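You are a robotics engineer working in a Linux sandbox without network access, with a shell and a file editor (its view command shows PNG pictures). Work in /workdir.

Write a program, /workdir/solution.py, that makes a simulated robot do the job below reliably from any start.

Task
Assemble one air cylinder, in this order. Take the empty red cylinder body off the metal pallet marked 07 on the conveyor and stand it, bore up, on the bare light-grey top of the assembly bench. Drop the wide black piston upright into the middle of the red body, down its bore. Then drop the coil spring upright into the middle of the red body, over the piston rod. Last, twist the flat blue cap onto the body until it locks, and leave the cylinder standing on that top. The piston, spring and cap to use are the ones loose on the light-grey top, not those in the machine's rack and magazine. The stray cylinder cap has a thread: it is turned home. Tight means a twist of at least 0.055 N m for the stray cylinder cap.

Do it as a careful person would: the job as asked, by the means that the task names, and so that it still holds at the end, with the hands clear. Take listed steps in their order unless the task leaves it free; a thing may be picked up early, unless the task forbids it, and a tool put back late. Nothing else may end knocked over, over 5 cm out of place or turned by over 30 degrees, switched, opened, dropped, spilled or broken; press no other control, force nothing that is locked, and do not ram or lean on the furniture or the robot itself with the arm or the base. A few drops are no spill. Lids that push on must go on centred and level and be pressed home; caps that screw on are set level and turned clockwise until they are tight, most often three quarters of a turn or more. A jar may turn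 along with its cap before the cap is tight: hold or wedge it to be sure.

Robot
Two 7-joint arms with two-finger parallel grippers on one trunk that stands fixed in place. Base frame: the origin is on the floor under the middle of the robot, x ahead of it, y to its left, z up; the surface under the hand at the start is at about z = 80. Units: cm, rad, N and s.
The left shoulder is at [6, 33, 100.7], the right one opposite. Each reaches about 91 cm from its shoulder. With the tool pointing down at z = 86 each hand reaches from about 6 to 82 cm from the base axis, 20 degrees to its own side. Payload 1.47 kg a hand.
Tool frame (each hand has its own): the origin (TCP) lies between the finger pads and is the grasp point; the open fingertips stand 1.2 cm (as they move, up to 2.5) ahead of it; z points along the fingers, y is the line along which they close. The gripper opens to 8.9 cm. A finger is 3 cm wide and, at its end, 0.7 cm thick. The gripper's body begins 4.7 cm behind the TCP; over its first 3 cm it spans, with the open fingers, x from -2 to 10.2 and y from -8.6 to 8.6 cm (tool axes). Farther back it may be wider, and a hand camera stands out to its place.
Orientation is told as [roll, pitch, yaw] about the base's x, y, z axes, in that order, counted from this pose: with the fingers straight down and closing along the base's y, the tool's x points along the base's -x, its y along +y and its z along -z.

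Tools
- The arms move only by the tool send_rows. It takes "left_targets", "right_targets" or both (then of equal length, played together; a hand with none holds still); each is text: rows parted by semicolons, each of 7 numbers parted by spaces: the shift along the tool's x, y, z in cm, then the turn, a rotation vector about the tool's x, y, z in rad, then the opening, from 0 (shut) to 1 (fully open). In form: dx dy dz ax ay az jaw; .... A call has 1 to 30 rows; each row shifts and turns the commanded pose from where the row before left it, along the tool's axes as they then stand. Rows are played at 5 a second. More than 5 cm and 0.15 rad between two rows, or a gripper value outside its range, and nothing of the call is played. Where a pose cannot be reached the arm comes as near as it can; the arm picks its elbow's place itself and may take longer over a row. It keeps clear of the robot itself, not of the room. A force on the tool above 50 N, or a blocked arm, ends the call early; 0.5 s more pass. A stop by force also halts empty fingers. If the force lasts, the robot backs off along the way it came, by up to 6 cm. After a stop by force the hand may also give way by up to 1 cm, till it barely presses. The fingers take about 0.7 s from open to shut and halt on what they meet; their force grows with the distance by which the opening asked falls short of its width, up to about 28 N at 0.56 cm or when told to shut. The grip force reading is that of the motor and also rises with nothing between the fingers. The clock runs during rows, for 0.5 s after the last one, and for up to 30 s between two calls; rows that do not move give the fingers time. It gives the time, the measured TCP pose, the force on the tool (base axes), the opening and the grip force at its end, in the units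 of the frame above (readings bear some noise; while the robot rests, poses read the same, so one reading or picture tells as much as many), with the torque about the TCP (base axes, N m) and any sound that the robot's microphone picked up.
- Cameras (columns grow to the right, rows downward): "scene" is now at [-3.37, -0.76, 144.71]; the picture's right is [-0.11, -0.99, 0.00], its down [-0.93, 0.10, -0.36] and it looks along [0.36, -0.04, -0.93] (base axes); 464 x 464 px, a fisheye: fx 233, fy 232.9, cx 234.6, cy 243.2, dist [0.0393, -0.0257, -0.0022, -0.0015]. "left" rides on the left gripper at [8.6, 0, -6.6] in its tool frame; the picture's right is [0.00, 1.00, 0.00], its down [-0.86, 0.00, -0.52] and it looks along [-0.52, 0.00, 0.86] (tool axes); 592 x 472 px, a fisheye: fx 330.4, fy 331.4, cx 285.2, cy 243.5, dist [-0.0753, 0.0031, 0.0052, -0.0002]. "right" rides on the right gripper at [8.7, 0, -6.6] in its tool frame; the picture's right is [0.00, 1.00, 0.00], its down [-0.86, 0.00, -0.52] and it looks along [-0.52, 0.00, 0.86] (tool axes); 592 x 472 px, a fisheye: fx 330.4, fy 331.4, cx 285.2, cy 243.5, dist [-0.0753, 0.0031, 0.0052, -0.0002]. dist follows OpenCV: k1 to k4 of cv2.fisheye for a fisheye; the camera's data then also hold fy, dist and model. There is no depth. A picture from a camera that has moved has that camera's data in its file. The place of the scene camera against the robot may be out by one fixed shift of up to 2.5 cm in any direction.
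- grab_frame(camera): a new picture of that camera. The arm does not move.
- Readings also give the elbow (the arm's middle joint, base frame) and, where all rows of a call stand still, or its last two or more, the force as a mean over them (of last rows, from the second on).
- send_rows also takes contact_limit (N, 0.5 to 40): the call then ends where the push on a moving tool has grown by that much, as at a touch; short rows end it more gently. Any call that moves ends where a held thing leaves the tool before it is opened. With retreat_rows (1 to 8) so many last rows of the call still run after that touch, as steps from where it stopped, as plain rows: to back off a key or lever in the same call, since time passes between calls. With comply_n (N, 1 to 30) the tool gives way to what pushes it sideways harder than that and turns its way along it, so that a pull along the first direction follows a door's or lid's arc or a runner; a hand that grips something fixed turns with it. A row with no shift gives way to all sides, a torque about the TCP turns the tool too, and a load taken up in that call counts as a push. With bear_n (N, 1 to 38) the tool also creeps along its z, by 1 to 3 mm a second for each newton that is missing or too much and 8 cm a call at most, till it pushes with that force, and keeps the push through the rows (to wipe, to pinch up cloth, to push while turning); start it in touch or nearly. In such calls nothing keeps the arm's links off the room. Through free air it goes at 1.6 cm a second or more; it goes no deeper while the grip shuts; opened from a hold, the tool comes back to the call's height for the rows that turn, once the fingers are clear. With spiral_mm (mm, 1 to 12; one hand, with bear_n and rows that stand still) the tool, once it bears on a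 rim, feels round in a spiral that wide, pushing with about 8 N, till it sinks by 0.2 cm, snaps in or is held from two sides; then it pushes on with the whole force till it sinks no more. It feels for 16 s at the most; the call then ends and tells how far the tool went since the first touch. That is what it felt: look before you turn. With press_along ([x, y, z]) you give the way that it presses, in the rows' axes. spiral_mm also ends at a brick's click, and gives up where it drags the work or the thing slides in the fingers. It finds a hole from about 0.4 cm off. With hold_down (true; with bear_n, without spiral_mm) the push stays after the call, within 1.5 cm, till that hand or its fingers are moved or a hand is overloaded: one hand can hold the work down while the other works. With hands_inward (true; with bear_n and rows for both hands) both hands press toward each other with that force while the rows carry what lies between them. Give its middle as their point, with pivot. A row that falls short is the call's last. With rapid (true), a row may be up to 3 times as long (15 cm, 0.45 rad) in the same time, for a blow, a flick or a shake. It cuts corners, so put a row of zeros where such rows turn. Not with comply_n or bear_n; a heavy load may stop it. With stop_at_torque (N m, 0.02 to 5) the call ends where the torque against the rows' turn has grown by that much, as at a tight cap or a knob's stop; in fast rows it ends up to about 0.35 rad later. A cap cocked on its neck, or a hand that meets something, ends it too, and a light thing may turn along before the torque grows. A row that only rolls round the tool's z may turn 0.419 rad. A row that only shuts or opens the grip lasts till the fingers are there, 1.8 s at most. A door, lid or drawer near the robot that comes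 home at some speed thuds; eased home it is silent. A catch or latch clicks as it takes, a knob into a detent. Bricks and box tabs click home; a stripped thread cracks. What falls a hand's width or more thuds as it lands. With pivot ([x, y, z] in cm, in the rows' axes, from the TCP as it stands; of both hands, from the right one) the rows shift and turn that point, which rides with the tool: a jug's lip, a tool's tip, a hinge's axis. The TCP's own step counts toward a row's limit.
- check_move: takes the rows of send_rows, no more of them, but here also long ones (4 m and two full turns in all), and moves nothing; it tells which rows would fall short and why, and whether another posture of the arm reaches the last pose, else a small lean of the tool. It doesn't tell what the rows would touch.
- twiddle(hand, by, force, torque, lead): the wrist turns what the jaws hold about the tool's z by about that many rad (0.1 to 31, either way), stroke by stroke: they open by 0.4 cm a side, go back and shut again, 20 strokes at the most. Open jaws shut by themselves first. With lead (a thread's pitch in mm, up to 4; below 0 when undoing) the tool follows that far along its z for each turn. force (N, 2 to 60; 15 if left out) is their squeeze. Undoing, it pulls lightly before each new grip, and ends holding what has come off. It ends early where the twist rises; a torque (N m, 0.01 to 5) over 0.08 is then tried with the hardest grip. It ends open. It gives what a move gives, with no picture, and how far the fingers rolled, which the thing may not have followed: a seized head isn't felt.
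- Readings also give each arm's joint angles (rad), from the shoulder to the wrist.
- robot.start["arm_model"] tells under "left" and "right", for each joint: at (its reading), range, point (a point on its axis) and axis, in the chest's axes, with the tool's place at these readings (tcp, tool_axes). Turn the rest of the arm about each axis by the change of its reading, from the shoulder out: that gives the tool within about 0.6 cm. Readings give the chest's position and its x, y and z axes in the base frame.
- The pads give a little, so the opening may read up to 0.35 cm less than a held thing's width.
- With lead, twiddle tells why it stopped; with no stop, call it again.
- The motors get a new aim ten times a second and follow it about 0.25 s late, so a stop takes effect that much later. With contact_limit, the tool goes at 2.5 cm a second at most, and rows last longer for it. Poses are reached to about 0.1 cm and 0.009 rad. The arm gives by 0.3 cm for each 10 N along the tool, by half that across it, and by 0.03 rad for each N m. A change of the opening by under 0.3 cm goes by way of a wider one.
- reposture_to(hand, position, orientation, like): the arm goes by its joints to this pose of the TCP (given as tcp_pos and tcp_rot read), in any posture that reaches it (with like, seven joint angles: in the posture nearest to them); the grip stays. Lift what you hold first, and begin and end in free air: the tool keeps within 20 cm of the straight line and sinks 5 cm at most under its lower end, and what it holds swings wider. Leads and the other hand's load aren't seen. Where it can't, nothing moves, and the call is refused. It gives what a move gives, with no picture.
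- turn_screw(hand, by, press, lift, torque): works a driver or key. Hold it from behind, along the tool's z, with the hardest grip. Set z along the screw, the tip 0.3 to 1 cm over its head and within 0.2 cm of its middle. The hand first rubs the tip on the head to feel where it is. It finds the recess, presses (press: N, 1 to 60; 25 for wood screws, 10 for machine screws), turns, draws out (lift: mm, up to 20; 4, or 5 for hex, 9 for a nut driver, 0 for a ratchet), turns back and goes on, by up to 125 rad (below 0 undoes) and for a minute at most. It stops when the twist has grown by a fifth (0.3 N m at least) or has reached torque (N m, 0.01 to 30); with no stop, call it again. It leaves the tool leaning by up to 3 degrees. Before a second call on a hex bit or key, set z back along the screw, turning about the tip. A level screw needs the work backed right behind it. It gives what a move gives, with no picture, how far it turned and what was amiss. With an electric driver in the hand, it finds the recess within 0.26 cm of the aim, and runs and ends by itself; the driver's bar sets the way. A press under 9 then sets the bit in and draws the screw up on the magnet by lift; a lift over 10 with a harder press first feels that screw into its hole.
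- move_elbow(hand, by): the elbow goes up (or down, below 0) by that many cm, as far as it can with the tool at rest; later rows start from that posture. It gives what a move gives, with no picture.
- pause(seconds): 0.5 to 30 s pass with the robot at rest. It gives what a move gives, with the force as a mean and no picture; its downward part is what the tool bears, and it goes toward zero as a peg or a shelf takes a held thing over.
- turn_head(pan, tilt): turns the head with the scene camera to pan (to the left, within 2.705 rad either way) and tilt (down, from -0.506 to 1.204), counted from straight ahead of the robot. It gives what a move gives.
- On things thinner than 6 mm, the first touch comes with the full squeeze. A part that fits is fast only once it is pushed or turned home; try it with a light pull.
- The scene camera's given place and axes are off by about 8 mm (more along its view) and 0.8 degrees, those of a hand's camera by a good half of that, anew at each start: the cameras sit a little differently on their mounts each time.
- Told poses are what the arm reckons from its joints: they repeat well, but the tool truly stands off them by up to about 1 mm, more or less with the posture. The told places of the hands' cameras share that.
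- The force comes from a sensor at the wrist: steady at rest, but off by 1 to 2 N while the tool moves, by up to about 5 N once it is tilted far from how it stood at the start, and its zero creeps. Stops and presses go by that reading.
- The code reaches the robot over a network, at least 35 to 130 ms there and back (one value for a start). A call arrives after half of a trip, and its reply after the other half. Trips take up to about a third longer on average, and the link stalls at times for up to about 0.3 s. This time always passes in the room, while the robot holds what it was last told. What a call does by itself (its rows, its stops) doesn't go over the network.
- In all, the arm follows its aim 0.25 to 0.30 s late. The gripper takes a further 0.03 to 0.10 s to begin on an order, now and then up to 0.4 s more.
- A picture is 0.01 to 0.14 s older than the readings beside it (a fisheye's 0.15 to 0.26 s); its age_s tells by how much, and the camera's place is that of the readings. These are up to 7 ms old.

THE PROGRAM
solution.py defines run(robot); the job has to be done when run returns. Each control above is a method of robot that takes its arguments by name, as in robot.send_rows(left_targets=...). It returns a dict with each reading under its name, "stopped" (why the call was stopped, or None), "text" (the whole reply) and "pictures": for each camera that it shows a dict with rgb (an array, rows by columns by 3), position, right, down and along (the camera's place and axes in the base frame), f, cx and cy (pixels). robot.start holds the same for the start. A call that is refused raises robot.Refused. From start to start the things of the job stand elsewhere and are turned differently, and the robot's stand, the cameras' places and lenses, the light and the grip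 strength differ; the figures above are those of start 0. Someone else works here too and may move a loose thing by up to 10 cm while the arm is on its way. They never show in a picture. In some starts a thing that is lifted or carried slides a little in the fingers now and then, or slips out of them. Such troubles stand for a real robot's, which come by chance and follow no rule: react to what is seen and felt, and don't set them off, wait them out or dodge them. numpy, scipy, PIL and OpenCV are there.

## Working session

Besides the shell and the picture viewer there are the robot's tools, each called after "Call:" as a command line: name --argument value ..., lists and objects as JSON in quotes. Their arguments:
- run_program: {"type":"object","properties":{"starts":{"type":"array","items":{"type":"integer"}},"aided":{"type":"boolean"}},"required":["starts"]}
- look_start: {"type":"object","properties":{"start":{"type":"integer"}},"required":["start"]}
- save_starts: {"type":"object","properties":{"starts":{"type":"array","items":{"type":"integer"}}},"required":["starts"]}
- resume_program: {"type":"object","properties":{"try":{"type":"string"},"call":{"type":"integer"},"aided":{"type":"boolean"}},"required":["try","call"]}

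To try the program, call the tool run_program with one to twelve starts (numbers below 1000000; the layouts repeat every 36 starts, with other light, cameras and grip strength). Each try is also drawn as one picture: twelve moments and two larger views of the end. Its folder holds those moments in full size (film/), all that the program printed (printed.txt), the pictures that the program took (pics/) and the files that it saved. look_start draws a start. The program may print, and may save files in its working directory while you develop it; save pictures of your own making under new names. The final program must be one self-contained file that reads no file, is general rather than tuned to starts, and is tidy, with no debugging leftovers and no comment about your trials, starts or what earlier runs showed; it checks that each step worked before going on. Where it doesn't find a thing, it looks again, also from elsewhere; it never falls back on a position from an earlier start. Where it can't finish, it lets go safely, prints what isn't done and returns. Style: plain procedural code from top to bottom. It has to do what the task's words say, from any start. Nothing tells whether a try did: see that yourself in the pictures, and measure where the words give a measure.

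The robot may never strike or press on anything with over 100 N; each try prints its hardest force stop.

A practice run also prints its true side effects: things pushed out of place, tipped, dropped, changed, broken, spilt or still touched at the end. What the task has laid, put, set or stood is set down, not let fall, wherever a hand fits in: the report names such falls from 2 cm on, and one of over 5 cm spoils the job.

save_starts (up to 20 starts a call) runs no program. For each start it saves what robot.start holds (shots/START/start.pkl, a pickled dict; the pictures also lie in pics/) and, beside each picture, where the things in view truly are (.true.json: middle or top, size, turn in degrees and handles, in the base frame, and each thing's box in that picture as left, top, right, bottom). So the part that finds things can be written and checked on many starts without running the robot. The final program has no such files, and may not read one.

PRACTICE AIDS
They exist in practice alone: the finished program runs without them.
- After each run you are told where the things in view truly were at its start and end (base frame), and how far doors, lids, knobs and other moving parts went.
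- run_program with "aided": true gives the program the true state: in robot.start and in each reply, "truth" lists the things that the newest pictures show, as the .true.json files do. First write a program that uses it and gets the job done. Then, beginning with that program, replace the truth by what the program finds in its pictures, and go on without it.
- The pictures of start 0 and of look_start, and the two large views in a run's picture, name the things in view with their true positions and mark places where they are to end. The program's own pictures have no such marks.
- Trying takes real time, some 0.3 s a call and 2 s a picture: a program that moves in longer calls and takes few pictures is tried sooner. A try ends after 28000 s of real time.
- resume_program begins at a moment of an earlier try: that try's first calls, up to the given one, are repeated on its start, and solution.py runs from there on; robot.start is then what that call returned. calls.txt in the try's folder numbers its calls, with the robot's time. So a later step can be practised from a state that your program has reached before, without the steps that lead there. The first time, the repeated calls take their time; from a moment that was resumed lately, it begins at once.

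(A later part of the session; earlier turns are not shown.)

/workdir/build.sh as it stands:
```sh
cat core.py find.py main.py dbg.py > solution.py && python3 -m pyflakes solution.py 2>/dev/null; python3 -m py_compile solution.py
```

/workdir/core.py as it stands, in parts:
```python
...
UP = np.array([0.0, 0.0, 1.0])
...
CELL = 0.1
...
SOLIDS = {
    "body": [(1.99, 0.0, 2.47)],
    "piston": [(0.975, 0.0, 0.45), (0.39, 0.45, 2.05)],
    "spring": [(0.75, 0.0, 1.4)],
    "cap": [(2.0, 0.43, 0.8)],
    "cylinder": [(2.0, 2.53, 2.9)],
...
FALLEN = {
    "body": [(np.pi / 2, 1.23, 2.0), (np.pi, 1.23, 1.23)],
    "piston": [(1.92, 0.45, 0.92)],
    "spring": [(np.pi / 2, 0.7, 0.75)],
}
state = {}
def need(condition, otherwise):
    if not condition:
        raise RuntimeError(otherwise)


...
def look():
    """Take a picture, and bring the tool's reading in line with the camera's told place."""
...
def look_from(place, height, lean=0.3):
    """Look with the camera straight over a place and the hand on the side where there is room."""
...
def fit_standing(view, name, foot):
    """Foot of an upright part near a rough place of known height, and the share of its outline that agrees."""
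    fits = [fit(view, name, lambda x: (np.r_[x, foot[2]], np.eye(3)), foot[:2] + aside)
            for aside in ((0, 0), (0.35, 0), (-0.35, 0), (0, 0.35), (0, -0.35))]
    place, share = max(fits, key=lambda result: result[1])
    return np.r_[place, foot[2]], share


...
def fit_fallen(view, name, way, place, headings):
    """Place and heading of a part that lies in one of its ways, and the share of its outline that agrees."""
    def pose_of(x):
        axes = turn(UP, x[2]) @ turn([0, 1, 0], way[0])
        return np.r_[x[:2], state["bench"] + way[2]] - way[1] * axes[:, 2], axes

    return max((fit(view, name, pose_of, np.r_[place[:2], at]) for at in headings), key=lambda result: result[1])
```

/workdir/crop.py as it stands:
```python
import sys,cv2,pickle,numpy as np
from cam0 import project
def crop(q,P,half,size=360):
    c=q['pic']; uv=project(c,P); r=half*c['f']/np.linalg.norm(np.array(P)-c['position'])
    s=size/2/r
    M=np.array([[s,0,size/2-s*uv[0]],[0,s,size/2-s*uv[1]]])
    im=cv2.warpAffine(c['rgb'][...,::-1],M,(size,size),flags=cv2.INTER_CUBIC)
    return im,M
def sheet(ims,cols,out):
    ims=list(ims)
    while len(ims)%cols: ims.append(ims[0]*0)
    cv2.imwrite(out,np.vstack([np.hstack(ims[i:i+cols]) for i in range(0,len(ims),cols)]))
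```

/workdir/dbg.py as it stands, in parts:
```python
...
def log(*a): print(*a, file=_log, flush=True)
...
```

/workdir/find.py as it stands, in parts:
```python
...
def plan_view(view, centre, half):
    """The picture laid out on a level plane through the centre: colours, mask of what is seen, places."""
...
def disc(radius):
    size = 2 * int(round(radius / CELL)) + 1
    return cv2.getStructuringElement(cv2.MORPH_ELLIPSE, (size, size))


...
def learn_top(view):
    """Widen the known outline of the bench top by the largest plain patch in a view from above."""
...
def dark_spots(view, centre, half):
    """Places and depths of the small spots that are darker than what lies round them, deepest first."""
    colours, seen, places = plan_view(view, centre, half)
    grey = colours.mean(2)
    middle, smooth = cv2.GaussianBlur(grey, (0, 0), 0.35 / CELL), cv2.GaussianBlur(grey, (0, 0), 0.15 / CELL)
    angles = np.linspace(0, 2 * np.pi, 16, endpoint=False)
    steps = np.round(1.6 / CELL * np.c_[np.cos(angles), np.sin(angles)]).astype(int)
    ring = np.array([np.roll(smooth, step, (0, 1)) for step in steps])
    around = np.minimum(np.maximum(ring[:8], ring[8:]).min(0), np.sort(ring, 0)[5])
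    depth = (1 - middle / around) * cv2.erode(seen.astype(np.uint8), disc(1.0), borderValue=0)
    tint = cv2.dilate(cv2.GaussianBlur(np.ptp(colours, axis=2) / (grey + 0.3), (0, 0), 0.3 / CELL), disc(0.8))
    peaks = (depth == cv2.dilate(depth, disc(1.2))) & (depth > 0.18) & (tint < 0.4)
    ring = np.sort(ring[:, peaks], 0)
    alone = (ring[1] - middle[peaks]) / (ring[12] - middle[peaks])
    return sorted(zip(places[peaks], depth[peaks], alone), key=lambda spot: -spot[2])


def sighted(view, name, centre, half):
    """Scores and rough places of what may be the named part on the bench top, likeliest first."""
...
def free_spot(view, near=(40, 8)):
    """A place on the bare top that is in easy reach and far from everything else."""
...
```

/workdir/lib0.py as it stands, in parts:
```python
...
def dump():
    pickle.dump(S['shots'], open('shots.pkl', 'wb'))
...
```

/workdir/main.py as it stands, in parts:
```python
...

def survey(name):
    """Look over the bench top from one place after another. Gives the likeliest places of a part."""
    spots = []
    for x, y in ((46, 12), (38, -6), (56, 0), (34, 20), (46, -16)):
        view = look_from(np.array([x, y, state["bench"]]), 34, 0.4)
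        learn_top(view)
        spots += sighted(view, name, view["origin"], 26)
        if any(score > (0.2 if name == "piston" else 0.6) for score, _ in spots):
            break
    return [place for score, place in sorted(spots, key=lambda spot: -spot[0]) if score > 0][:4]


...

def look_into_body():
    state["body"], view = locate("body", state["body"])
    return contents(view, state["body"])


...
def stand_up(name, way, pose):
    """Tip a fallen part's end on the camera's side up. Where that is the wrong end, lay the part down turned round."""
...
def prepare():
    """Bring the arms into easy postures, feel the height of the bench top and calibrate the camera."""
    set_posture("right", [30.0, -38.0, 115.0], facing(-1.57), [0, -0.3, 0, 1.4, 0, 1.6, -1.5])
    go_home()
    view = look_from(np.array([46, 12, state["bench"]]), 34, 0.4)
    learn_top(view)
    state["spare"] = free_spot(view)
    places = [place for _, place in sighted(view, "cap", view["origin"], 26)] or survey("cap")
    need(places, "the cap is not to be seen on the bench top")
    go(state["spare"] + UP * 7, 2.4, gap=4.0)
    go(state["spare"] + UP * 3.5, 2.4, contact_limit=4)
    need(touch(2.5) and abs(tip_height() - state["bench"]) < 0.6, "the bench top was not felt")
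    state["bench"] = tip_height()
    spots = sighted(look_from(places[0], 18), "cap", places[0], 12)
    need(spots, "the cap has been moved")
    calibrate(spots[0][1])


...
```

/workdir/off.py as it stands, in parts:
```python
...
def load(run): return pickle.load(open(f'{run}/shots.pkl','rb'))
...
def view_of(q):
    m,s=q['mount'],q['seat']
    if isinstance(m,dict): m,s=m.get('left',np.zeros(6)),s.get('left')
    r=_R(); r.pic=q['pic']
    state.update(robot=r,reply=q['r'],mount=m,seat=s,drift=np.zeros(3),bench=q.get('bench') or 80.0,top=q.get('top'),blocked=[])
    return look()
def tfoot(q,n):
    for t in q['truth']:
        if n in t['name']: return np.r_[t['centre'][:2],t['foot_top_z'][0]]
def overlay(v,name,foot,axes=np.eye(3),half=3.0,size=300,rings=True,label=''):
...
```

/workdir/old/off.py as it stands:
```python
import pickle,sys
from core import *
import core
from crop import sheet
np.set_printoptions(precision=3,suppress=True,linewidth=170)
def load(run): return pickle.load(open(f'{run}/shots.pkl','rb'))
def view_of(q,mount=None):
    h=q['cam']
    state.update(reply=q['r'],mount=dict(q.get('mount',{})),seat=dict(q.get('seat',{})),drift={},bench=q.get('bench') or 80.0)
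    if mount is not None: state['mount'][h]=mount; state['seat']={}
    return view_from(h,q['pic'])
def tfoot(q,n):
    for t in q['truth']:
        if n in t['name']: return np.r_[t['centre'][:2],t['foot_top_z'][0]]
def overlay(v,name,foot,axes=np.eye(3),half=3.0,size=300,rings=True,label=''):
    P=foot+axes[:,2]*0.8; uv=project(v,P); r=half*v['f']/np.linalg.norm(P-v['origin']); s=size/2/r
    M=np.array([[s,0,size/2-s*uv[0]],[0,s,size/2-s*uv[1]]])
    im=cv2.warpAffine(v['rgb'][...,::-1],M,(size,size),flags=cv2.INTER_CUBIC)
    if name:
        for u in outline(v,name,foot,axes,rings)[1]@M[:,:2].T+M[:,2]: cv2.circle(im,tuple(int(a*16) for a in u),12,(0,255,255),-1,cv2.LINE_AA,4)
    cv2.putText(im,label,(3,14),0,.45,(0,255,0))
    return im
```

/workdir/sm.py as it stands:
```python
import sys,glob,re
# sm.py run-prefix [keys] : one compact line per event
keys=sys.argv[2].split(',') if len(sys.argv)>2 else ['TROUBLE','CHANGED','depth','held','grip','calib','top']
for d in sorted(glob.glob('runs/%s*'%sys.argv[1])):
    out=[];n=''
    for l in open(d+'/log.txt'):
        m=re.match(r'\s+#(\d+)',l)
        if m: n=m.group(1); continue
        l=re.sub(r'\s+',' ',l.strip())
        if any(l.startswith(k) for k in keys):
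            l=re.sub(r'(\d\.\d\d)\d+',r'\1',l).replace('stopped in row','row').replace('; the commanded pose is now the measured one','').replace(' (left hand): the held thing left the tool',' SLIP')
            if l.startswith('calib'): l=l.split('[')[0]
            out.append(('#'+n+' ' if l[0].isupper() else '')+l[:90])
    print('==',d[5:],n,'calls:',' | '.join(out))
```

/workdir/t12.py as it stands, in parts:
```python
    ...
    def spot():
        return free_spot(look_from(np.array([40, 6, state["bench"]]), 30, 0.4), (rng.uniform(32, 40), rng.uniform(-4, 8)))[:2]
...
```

```bash
cd /workdir; python3 sm.py 025 TROUBLE,CHANGED,fallen,T,inspect,grip | sed 's/ | /\n/g' | grep -v "not to be seen" | cut -c1-150 | head -120
```

```text
== 025_start1010 295 calls: #42 CHANGED piston ([34.4, 11.8, 81.0], 0) ([39.6, 16.1, 81.0], 0)
inspect body [41.97 8.27 80.02] 0.93
inspect body [41.97 8.26 80.02] 0.93
#59 T laid body [32.2, 5.4, 82.0] yaw -18.0 tilt 90
inspect body [32.44 5.75 80.02] 0.15
fallen body [32.31 5.30 1.26] 0.99 (1.57, 1.23, 2.0)
fallen over [32.28 5.3 1.26] 1.0
fallen over [32.30 5.32 1.26] 1.0
fallen end (array([32.30, 5.33, 4.40]), np.float64(0.42))
#84 CHANGED body ([38.6, -2.4, 81.9], 159) ([38.6, -2.4, 81.2], 180)
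#92 T wrong body [38.6, -2.4, 81.2] yaw -82.0 tilt 180
inspect body [38.66 -2.45 80.02] 0.33
fallen body [38.66 -2.45 -0.06] 1.0 (3.14, 1.23, 1.23)
fallen over [38.61 -2.47 -0.05] 0.98
fallen over [38.66 -2.47 -0.10] 0.97
fallen end (array([38.66, -2.47, 6.20]), np.float64(0.96))
#111 CHANGED body ([34.9, 7.4, 82.3], 111) ([35.4, 8.0, 82.0], 90)
#112 TROUBLE the body had fallen over
inspect body [35.73 8.08 80.02] 0.14
fallen body [35.43 7.96 0.40] 0.99 (1.57, 1.23, 2.0)
fallen over [35.47 7.96 0.41] 1.0
fallen over [35.46 7.97 0.41] 1.0
fallen end (array([35.49, 7.98, 3.55]), np.float64(0.87))
#137 CHANGED body ([36.9, -2.3, 81.9], 21) ([37.5, -2.4, 81.2], 0)
#138 TROUBLE the body had fallen over
inspect body [37.55 -2.40 80.02] 0.93
grip 1.2 0.0
inspect body [39.39 1.17 80.02] 0.92
inspect piston [39.73 15.97 80.02] 1.0
grip 1.2 0.7
inspect body [39.40 1.17 80.02] 0.94
inspect piston [39.33 4.42 80.02] 0.88
grip 1.6 0.7
#207 CHANGED piston ([39.4, 1.3, 82.3], 0) ([39.3, 1.2, 81.3], 0)
inspect body [39.37 1.20 80.02] 0.94
inspect spring [ 40.95 -10.42 80.02] 1.0
grip 1.2 0.7
#227 CHANGED spring ([36.3, 1.2, 82.5], 1) ([36.3, 1.8, 80.7], 0)
inspect body [39.49 1.14 80.02] 0.93
inspect spring [55.54 24.74 80.02] 0.25
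inspect spring [51.51 26.44 80.02] 0.35
inspect spring [55.43 24.74 80.02] 0.34
inspect spring [ 53.49 -13.57 80.02] 0.28
inspect spring [ 53.43 -25.23 80.02] 0.4
fallen spring [55.40 24.89 0.78] 0.46 (1.57, 0.7, 0.75)
inspect body [39.48 1.16 80.02] 0.92
inspect spring [55.52 24.73 80.02] 0.31
inspect spring [52.23 25.96 80.02] 0.47
inspect spring [55.51 24.72 80.02] 0.28
inspect spring [51.59 26.05 80.02] 0.5
inspect spring [55.61 25.61 80.02] 0.25
inspect spring [54.67 25.59 80.02] 0.25
inspect spring [ 53.84 -13.41 80.02] 0.31
inspect spring [36.41 1.76 80.02] 1.0
grip 0.0 -0.8
#288 CHANGED spring ([39.4, 1.3, 82.6], 0) ([39.4, 1.2, 81.5], 0)
inspect body [39.51 1.14 80.02] 0.94
== 025_start1019 385 calls: inspect body [41.73 5.45 80.03] 0.93
inspect body [41.74 5.47 80.03] 0.94
#59 T laid body [38.6, -5.5, 82.0] yaw 8.0 tilt 90
inspect body [38.57 -5.09 80.03] 0.15
fallen body [38.64 -5.67 1.71] 1.0 (1.57, 1.23, 2.0)
fallen over [38.61 -5.65 1.71] 1.0
fallen over [38.61 -5.65 1.71] 1.0
fallen end (array([38.60, -5.65, 4.85]), np.float64(0.44))
#80 CHANGED body ([35.7, 4.9, 81.9], 159) ([35.5, 4.8, 81.2], 180)
#88 T wrong body [35.5, 4.8, 81.2] yaw -84.0 tilt 180
inspect body [35.50 4.70 80.03] 0.37
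fallen body [35.50 4.70 0.13] 1.0 (3.14, 1.23, 1.23)
fallen over [35.53 4.75 0.09 ] 1.0
fallen over [35.53 4.74 -0.00] 0.99
fallen end (array([35.53, 4.74, 3.13]), np.float64(0.98))
#107 CHANGED body ([37.0, -6.1, 82.3], 111) ([37.7, -6.0, 82.0], 90)
#108 TROUBLE the body had fallen over
inspect body [37.56 -6.15 80.03] 0.14
fallen body [37.70 -6.08 0.41] 1.0 (1.57, 1.23, 2.0)
fallen over [37.67 -6.02 0.41] 0.94
fallen over [37.68 -6.01 0.41] 1.0
fallen end (array([37.70, -6.00, 3.55]), np.float64(0.87))
#133 CHANGED body ([36.0, 5.0, 81.9], 21) ([36.1, 5.4, 81.2], 0)
#134 TROUBLE the body had fallen over
inspect body [36.16 5.30 80.03] 0.94
grip 1.2 0.0
inspect body [42.87 2.51 80.03] 0.94
inspect piston [37.66 17.56 80.03] 1.0
grip 2.4 0.7
inspect body [42.84 2.54 80.03] 0.94
inspect piston [42.83 5.60 80.03] 0.93
grip 1.4 0.7
#203 CHANGED piston ([42.9, 2.7, 82.3], 0) ([42.9, 2.7, 81.3], 0)
inspect body [42.85 2.52 80.03] 0.94
inspect spring [44.48 -9.75 80.03] 1.0
grip 1.2 0.7
#223 CHANGED spring ([40.0, 2.6, 82.5], 0) ([40.1, 2.4, 80.7], 0)
inspect body [42.92 2.47 80.03] 0.94
inspect spring [60.67 24.80 80.03] 0.34
inspect spring [57.04 26.42 80.03] 0.45
inspect spring [59.75 25.52 80.03] 0.22
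inspect spring [42.22 26.56 80.03] 0.45
inspect spring [43.35 25.44 80.03] 0.34
fallen spring [42.22 26.36 0.04 ] 0.59 (1.57, 0.7, 0.75)
inspect body [42.93 2.45 80.03] 0.94
inspect spring [60.66 24.75 80.03] 0.42
inspect spring [57.36 26.34 80.03] 0.45
inspect spring [60.41 24.78 80.03] 0.4
inspect spring [ 58.38 -31.28 80.03] 0.43
inspect spring [ 58.37 -24.72 80.03] 0.31
fallen spring [57.21 26.39 0.31 ] 0.48 (1.57, 0.7, 0.75)
inspect body [42.91 2.49 80.03] 0.94
inspect spring [60.54 24.78 80.03] 0.25
inspect spring [56.82 26.53 80.03] 0.45
inspect spring [60.40 24.79 80.03] 0.25
inspect spring [42.05 26.84 80.03] 0.5
inspect spring [43.24 25.63 80.03] 0.25
inspect spring [ 58.38 -30.87 80.03] 0.38
inspect spring [ 58.32 -24.38 80.03] 0.31
fallen spring [57.27 26.53 -0.05] 0.6 (1.57, 0.7, 0.75)
inspect body [42.90 2.48 80.03] 0.93
inspect spring [60.72 24.76 80.03] 0.31
inspect spring [56.85 26.44 80.03] 0.56
```

```bash
cd /workdir; cat > o7.py <<'E'
from off import *
exec(open('find.py').read())
ims=[]
for run,a,b in (('1010',228,250),('1019',224,246)):
  S=load('runs/025_start'+run)
  idx=[i for i,q in enumerate(S) if a<q['n']<b and (q['tag']=='survey' or q['n']<a+4)]
  for i in idx[:6]:
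    q=S[i]; v=view_of(q); p=tfoot(q,'spring')
    if p is None: continue
    p[2]=state['bench']
    c,seen,pl=plan_view(v,p+UP*0.7,4)
    grey=c.mean(2)
    tint = cv2.GaussianBlur(np.ptp(c, axis=2) / (grey + 0.3), (0, 0), 0.3 / CELL)
    print(q['tag'],v['origin'],[(a,round(b,2),round(d,2)) for a,b,d in dark_spots(v,p+UP*.7,5)], 'tint',tint[40,40].round(2),cv2.dilate(tint,disc(0.4))[40,40].round(2),cv2.dilate(tint,disc(0.8))[40,40].round(2), fit_standing(v,'spring',p)[1])
    ims.append(overlay(v,None,p,half=4,size=300))
ims+=[ims[0]*0]*12
cv2.imwrite('v/a.png',np.vstack([np.hstack(ims[:5]),np.hstack(ims[5:10])]))
E
python3 o7.py
```

```text
inspect [39.302  0.813 96.046] [(array([36.2  ,  1.9  , 80.724]), np.float64(0.44), np.float64(0.19))] tint 0.01 0.04 0.24 0.8611111111111112
survey [ 45.982  11.443 114.097] [(array([36.3  ,  1.9  , 80.724]), np.float64(0.4), np.float64(0.06))] tint 0.02 0.05 0.27 1.0
survey [ 37.891  -6.527 114.1  ] [(array([36.4  ,  2.1  , 80.724]), np.float64(0.35), np.float64(-0.18))] tint 0.01 0.03 0.16 0.9
survey [ 56.012  -0.507 113.949] [] tint 0.34 0.75 1.0 0.7
survey [ 34.06   19.503 113.9  ] [] tint 0.02 0.02 0.08 1.0
survey [ 46.021 -16.447 114.24 ] [] tint 0.05 0.24 0.58 0.85
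inspect [43.208  2.459 96.033] [] tint 0.05 0.33 0.74 0.7222222222222222
survey [ 46.425  12.02  113.979] [] tint 0.03 0.21 0.65 0.8
survey [ 38.315  -6.029 114.011] [] tint 0.02 0.09 0.37 0.8
survey [ 56.345   0.041 114.051] [] tint 0.54 0.97 1.08 0.6875
survey [ 34.246  20.001 113.942] [] tint 0.03 0.05 0.17 0.9
survey [ 46.325 -16.008 113.91 ] [] tint 0.06 0.28 0.61 0.95
```

View /workdir/v/a.png

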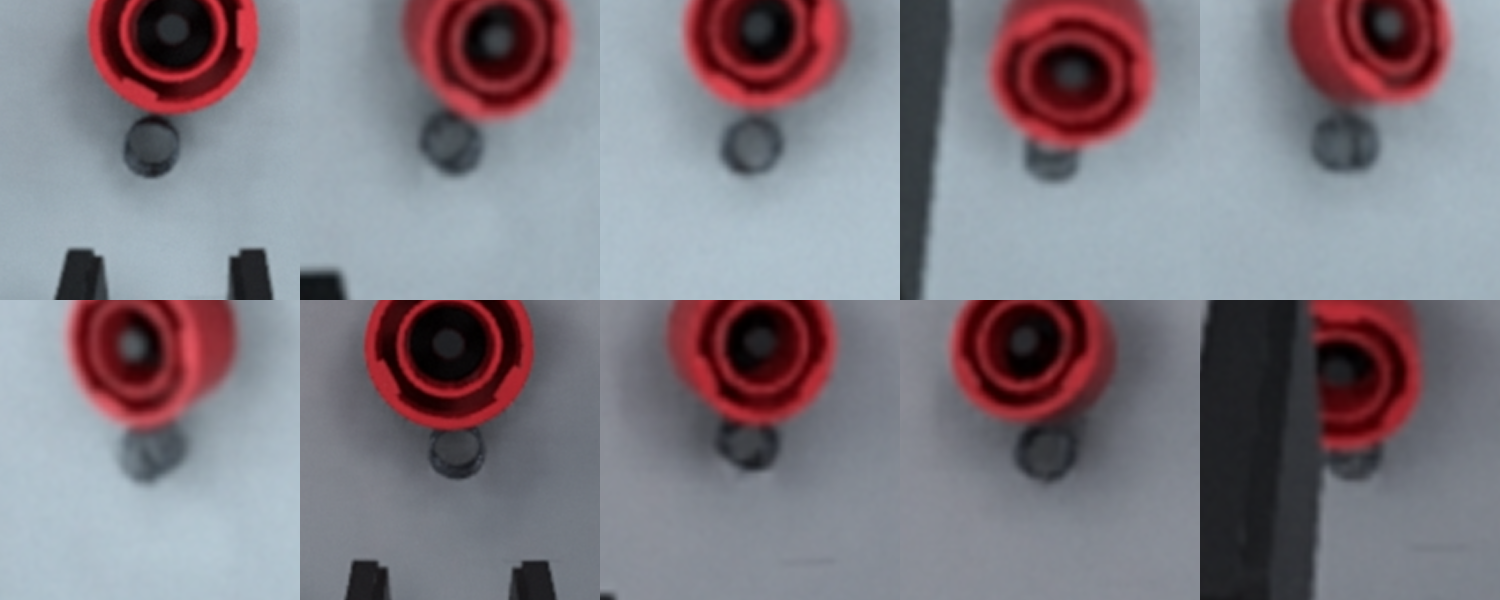

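```bash
cd /workdir; cp find.py old/find_b.py; python3 - <<'E'
s=open('find.py').read()
s=s.replace('''    grey = colours.mean(2)
    middle, smooth''','''    grey = colours.mean(2)
    coloured = cv2.morphologyEx((np.ptp(colours, axis=2) > 0.55 * (grey + 0.3)).astype(np.uint8), cv2.MORPH_CLOSE, disc(1.3))
    grey[cv2.dilate(coloured, disc(0.1)) > 0] = np.median(grey)
    middle, smooth''')
s=s.replace('''    tint = cv2.dilate(cv2.GaussianBlur(np.ptp(colours, axis=2) / (grey + 0.3), (0, 0), 0.3 / CELL), disc(0.8))
''','')
s=s.replace(' & (depth > 0.18) & (tint < 0.4)',' & (depth > 0.18)')
s=s.replace('"""Places and depths of the small spots that are darker than what lies round them, deepest first."""','"""Small uncoloured spots that are darker than what lies round them: place, depth and how alone each stands."""')
s=s.replace('''    return sorted(zip(places[peaks], depth[peaks], alone), key=lambda spot: -spot[2])''','''    return zip(places[peaks], depth[peaks], alone)''')
open('find.py','w').write(s)
E
cat > o8.py <<'E'
from off import *
import glob,sys
from multiprocessing import Pool
def job(d):
    out=[]
    S=load(d); last=None
    for i,q in enumerate(S):
        if q['tag']!='survey' or q.get('top') is None or not q['truth']: continue
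        key=(tuple(np.round(q['pic']['position'],-0)//3),str([t['centre'] for t in q['truth'] if t['name'].split()[-1] in SOLIDS]))
        if key in [o[-1] for o in out]: continue
        res={}
        for f in ('old/find_b.py','find.py'):
            g=dict(globals()); exec(open(f).read(),g)
            v=view_of(q); g['learn_top'](v)
            for n in ('piston','spring'):
                p=tfoot(q,n); b=tfoot(q,'body')
                if p is None or p[2]>81 or (b is not None and np.linalg.norm((p-b)[:2])<1.5): 
                    p=np.array([0,0,0.])
                sp=g['sighted'](v,n,v['origin'],26)
                hit=[s for s,r in sp if np.linalg.norm((r-p)[:2])<1.2]; mis=[s for s,r in sp if np.linalg.norm((r-p)[:2])>=1.2]
                res.setdefault(n,[]).append((max(hit,default=-1) if p[2] else np.nan,max(mis,default=-1)))
        out.append((d,i,res,key))
    return out
if __name__=='__main__':
    R=sum(Pool(6).map(job,sorted(glob.glob('runs/017*')+glob.glob('runs/02[345]*')+glob.glob('runs/016*'))),[])
    pickle.dump(R,open('o8.pkl','wb'))
    for n in ('piston','spring'):
        A=np.array([r[2][n] for r in R])
        print(n,len(A))
        for k in (0,1):
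            h=A[:,k,0]; m=A[:,k,1]; ok=~np.isnan(h)
            print(' hits',np.sort(h[ok])[:22].round(2),'\n  miss',np.sort(m)[::-1][:16].round(2),'outranked',(m[ok]>h[ok]).sum())
E
nproc; time python3 o8.py
```

```text
2
piston 182
 hits [-1.   -1.   -1.   -1.   -1.   -1.   -1.   -1.   -1.   -1.   -1.    0.1   0.11  0.12  0.13  0.14  0.21  0.23  0.29  0.36  0.39  0.39] 
  miss [ 0.32  0.03  0.02 -0.   -0.01 -0.05 -0.07 -0.09 -0.1  -0.1  -0.19 -0.19 -0.19 -0.2  -0.2  -0.2 ] outranked 3
 hits [-1.   -1.   -1.   -1.   -1.   -1.   -1.    0.1   0.11  0.14  0.23  0.43  0.47  0.58  0.59  0.6   0.61  0.64  0.64  0.65  0.65  0.67] 
  miss [ 0.32  0.03  0.02 -0.   -0.01 -0.05 -0.07 -0.09 -0.1  -0.1  -0.19 -0.19 -0.19 -0.2  -0.2  -0.2 ] outranked 3
spring 182
 hits [-1. -1. -1. -1. -1. -1. -1. -1. -1. -1. -1. -1. -1. -1. -1. -1. -1. -1. -1. -1. -1. -1.] 
  miss [0.84 0.55 0.54 0.53 0.49 0.41 0.4  0.38 0.37 0.36 0.35 0.34 0.34 0.33 0.33 0.31] outranked 35
 hits [-1. -1. -1. -1. -1. -1. -1. -1. -1. -1. -1. -1. -1. -1. -1. -1. -1. -1. -1. -1. -1. -1.] 
  miss [0.84 0.71 0.55 0.54 0.53 0.49 0.45 0.41 0.41 0.4  0.38 0.37 0.36 0.35 0.34 0.34] outranked 27
real	2m7.190s
user	3m25.477s
sys	0m40.627s
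```

```bash
cd /workdir; cat > o9.py <<'E'
from off import *
R=pickle.load(open('o8.pkl','rb'))
for n in ('piston','spring'):
    for d,i,res,key in R:
        (h0,m0),(h1,m1)=res[n]
        if (h1<0.6 or h1<h0-0.1) or m1>0.5:
            q=load(d)[i]
            print(n,d[5:],i,np.round(q['pic']['position'][:2]),tfoot(q,n),'old %.2f %.2f new %.2f %.2f'%(h0,m0,h1,m1))
E
python3 o9.py
```

```text
piston 016_start14 11 [46. 12.] [53.3  3.5 80. ] old 0.47 -1.00 new 0.47 -1.00
piston 016_start15 11 [46. 12.] [52.9 -7.2 80. ] old 0.11 -1.00 new 0.11 -1.00
piston 016_start15 12 [38. -6.] [52.9 -7.2 80. ] old 0.10 -1.00 new 0.10 -1.00
piston 016_start15 13 [56.  0.] [52.9 -7.2 80. ] old 0.58 -1.00 new 0.58 -1.00
piston 017_start1023 9 [46. 12.] [52.9 -7.2 80. ] old 0.23 -1.00 new 0.23 -1.00
piston 017_start1023 14 [46. 12.] [52.9 -7.2 80. ] old 0.14 -1.00 new 0.14 -1.00
piston 017_start1023 15 [38. -6.] [52.9 -7.2 80. ] old -1.00 0.03 new -1.00 0.03
piston 017_start1023 16 [56.  0.] [52.9 -7.2 80. ] old 0.43 -1.00 new 0.43 -1.00
piston 017_start1024 11 [46. 12.] [36.7  1.5 80. ] old -1.00 -1.00 new -1.00 -1.00
piston 023_start1020 12 [46. 12.] [27.1 19.8 80. ] old -1.00 -1.00 new -1.00 -1.00
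piston 023_start1020 13 [38. -6.] [27.1 19.8 80. ] old -1.00 -0.48 new -1.00 -0.48
piston 023_start1020 14 [56.  0.] [27.1 19.8 80. ] old -1.00 -1.00 new -1.00 -1.00
piston 024_start1010 79 [ 46. -16.] [38.7  4.1 80. ] old -1.00 -1.00 new -1.00 -1.00
piston 024_start1019 33 [46. 12.] [37.1 -7.6 79.3] old -1.00 0.32 new -1.00 0.32
piston 025_start1010 39 [46. 12.] [39.3  4.5 80. ] old 0.21 -1.00 new 0.60 -1.00
piston 025_start1019 38 [46. 12.] [42.8  5.7 80. ] old 0.29 -0.34 new 0.59 -0.34
spring 016_start15 11 [46. 12.] [30. 23. 80.] old -1.00 0.26 new -1.00 0.26
spring 016_start15 12 [38. -6.] [30. 23. 80.] old -1.00 0.01 new -1.00 0.01
spring 016_start15 13 [56.  0.] [30. 23. 80.] old -1.00 0.15 new -1.00 0.15
spring 016_start18 11 [46. 12.] [54.4  4.9 80. ] old 0.34 -0.09 new 0.34 -0.09
spring 016_start18 16 [46. 12.] [54.4  4.9 80. ] old 0.39 0.35 new 0.39 0.35
spring 016_start18 17 [38. -6.] [54.4  4.9 80. ] old 0.56 -0.07 new 0.56 0.24
spring 016_start18 18 [56.  0.] [54.4  4.9 80. ] old 0.44 0.40 new 0.44 0.40
spring 016_start18 19 [34. 20.] [54.4  4.9 80. ] old 0.48 -0.13 new 0.48 -0.13
spring 016_start18 20 [ 46. -16.] [54.4  4.9 80. ] old 0.40 0.18 new 0.40 0.18
spring 016_start24 11 [46. 12.] [32.1 22.1 80. ] old -1.00 0.28 new -1.00 0.28
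spring 016_start26 16 [46. 12.] [31.4 15.6 80. ] old -1.00 0.33 new -1.00 0.33
spring 016_start3 16 [46. 12.] [30.1 15.1 80. ] old -1.00 0.24 new -1.00 0.24
spring 017_start1001 11 [46. 12.] [33.3 21.1 80. ] old -1.00 0.14 new -1.00 0.14
spring 017_start1002 11 [46. 12.] [29.9 -0.5 80. ] old -1.00 0.18 new -1.00 0.18
spring 017_start1004 16 [46. 12.] [27.9 17.8 80. ] old -1.00 0.34 new -1.00 0.34
spring 017_start1009 11 [46. 12.] [ 39.8 -14.1  80. ] old 0.28 0.17 new 0.28 0.17
spring 017_start1009 16 [46. 12.] [ 39.8 -14.1  80. ] old 0.38 0.18 new 0.38 0.18
spring 017_start1012 16 [46. 12.] [27.  16.3 80. ] old -1.00 0.11 new -1.00 0.11
spring 017_start1012 17 [38. -6.] [27.  16.3 80. ] old 0.49 -0.03 new 0.49 -0.03
spring 017_start1012 18 [56. -0.] [27.  16.3 80. ] old -1.00 0.15 new -1.00 0.15
spring 017_start1015 11 [46. 12.] [52.2  3.5 80. ] old 0.49 0.24 new 0.49 0.24
spring 017_start1015 16 [46. 12.] [52.2  3.5 80. ] old 0.31 0.26 new 0.31 0.26
spring 017_start1015 21 [46. 12.] [52.2  3.5 80. ] old 0.45 0.24 new 0.45 0.24
spring 017_start1015 22 [38. -6.] [52.2  3.5 80. ] old 0.55 0.05 new 0.55 0.05
spring 017_start1015 23 [56.  0.] [52.2  3.5 80. ] old 0.51 0.54 new 0.51 0.54
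spring 017_start1015 24 [34. 20.] [52.2  3.5 80. ] old 0.31 -0.06 new 0.31 -0.06
spring 017_start1015 25 [ 46. -16.] [52.2  3.5 80. ] old 0.48 -0.04 new 0.48 -0.04
spring 017_start1023 14 [46. 12.] [30. 23. 80.] old -1.00 0.30 new -1.00 0.30
spring 017_start1023 15 [38. -6.] [30. 23. 80.] old -1.00 -0.00 new -1.00 0.31
spring 017_start1023 16 [56.  0.] [30. 23. 80.] old -1.00 0.55 new -1.00 0.55
spring 017_start1023 28 [46. 12.] [30. 23. 80.] old -0.50 0.28 new -0.50 0.28
spring 017_start1023 29 [38. -6.] [30. 23. 80.] old -1.00 -0.03 new -1.00 0.28
spring 017_start1023 30 [56. -0.] [30. 23. 80.] old -1.00 0.53 new -1.00 0.53
spring 017_start1024 11 [46. 12.] [ 51. -12.  80.] old -1.00 0.49 new -1.00 0.49
spring 017_start1024 12 [38. -6.] [ 51. -12.  80.] old 0.35 -0.05 new 0.35 -0.05
spring 017_start1024 17 [46. 12.] [ 51. -12.  80.] old 0.44 0.18 new 0.44 0.18
spring 017_start1024 18 [38. -6.] [ 51. -12.  80.] old 0.33 0.01 new 0.33 0.01
spring 017_start1024 19 [56. -0.] [ 51. -12.  80.] old 0.41 -0.11 new 0.41 -0.11
spring 017_start1024 20 [34. 20.] [ 51. -12.  80.] old -1.00 -0.08 new -1.00 -0.08
spring 017_start1024 21 [ 46. -16.] [ 51. -12.  80.] old 0.36 0.03 new 0.36 0.03
spring 023_start1011 22 [46. 12.] [30.1 15.1 80. ] old -1.00 0.18 new -1.00 0.18
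spring 023_start1016 12 [46. 12.] [39.  -6.8 80. ] old 0.58 0.29 new 0.58 0.41
spring 023_start1017 12 [46. 12.] [31.5 -2.5 80. ] old -1.00 0.11 new -1.00 0.11
spring 023_start1018 18 [46. 12.] [31.3 14.8 80. ] old -1.00 0.21 new -1.00 0.21
spring 023_start1020 13 [38. -6.] [ 37.1 -10.9  80. ] old 0.84 0.84 new 0.84 0.84
spring 023_start1020 14 [56.  0.] [ 37.1 -10.9  80. ] old -1.00 -0.01 new -1.00 -0.01
spring 023_start1020 15 [34. 20.] [ 37.1 -10.9  80. ] old -1.00 -0.13 new -1.00 -0.13
spring 024_start1010 57 [46. 12.] [29.3 -0.7 79.7] old 0.38 0.23 new 0.38 0.23
spring 024_start1010 58 [38. -6.] [29.3 -0.7 79.7] old 0.42 -0.07 new 0.42 -0.07
spring 024_start1010 59 [56. -0.] [29.3 -0.7 79.7] old -1.00 0.12 new -1.00 0.12
spring 024_start1010 79 [ 46. -16.] [39.   1.2 80.3] old nan -0.04 new nan 0.71
spring 025_start1010 20 [46. 12.] [ 40.9 -10.4  80. ] old 0.59 0.27 new 0.59 0.27
spring 025_start1010 48 [46. 12.] [36.3  1.8 80. ] old -0.10 0.28 new 0.43 0.28
spring 025_start1010 49 [38. -6.] [36.3  1.8 80. ] old -0.30 -0.00 new 0.59 -0.00
spring 025_start1010 50 [56. -0.] [36.3  1.8 80. ] old -1.00 0.11 new 0.48 0.11
spring 025_start1010 51 [34. 20.] [36.3  1.8 80. ] old -0.01 -0.04 new 0.57 -0.04
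spring 025_start1010 52 [ 46. -16.] [36.3  1.8 80. ] old -1.00 -0.05 new 0.58 -0.05
spring 025_start1019 47 [46. 12.] [40.1  2.4 80. ] old -1.00 0.15 new 0.47 0.15
spring 025_start1019 48 [38. -6.] [40.1  2.4 80. ] old -1.00 -0.22 new 0.57 -0.11
spring 025_start1019 49 [56.  0.] [40.1  2.4 80. ] old -1.00 0.11 new -0.45 0.11
spring 025_start1019 50 [34. 20.] [40.1  2.4 80. ] old -1.00 -0.15 new 0.43 -0.15
spring 025_start1019 51 [ 46. -16.] [40.1  2.4 80. ] old -1.00 -0.16 new 0.36 0.18
```

```bash
cd /workdir; python3 - <<'E'
s=open('main.py').read()
a=s.index('def survey(');b=s.index('def look_into_body')
s=s[:a]+'''def survey(name, expected=None):
    """Places where a part may be: the expected one, the likely ones from one lookout after another, the doubtful ones."""
    if expected is not None:
        yield expected
    doubtful = []
    for x, y in ((46, 12), (38, -6), (56, 0), (34, 20), (46, -16)):
        view = look_from(np.array([x, y, state["bench"]]), 34, 0.4)
        learn_top(view)
        for score, place in sighted(view, name, view["origin"], 26)[:3]:
            if score > (0.2 if name == "piston" else 0.45):
                yield place
            elif score > 0:
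                doubtful.append((score, place))
    for _, place in sorted(doubtful, key=lambda spot: -spot[0])[:4]:
        yield place


def rough_places(view, name, place):
    places = [rough for _, rough in sighted(view, name, place, 8)[:2]]
    return places + [place] if name in ("piston", "spring") else places


def inspect(name, place):
    """Look closely at a place. Gives the foot of the part that stands there, or None, and the view."""
    view = look_from(place, 16)
    for rough in rough_places(view, name, place):
        foot, share = fit_standing(view, name, rough)
        log('inspect', name, foot, share)
        if share > 0.55 and np.linalg.norm(foot - place) > 1.5:
            view = look_from(foot, 16)
            foot, share = fit_standing(view, name, foot)
        if share > (0.55 if name == "piston" else 0.7):
            return foot, view
    return None, view


def locate(name, expected=None):
    """Foot of a part on the bench top and a view from straight above it. A part that has fallen is stood up."""
    for place in survey(name, expected):
        foot, view = inspect(name, place)
        if foot is not None:
            return foot, view
        below = [rough for rough in rough_places(view, name, place) if np.linalg.norm((rough - view["origin"])[:2]) < 2.5]
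        for way in FALLEN.get(name, []) if below else []:
            pose, share = fit_fallen(view, name, way, below[0], np.arange(16) * np.pi / 8)
            log('fallen', name, pose, round(share, 2), way)
            if share > 0.7:
                stand_up(name, way, pose)
                raise RuntimeError("the %s had fallen over" % name)
    raise RuntimeError("the %s is not to be seen on the bench top" % name)


'''+s[b:]
s=s.replace('''    view = look_from(np.array([46, 12, state["bench"]]), 34, 0.4)
    learn_top(view)
    state["spare"] = free_spot(view)
    places = [place for _, place in sighted(view, "cap", view["origin"], 26)] or survey("cap")
    need(places, "the cap is not to be seen on the bench top")
''','''    cap = next(survey("cap"), None)
    need(cap is not None, "the cap is not to be seen on the bench top")
    state["spare"] = free_spot(look())
''')
s=s.replace('look_from(places[0], 18), "cap", places[0], 12)','look_from(cap, 18), "cap", cap, 12)')
open('main.py','w').write(s)
E
sh build.sh; python3 -c "print([n%36 for n in range(1022,1050)])"
```

```text
[14, 15, 16, 17, 18, 19, 20, 21, 22, 23, 24, 25, 26, 27, 28, 29, 30, 31, 32, 33, 34, 35, 0, 1, 2, 3, 4, 5]
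```

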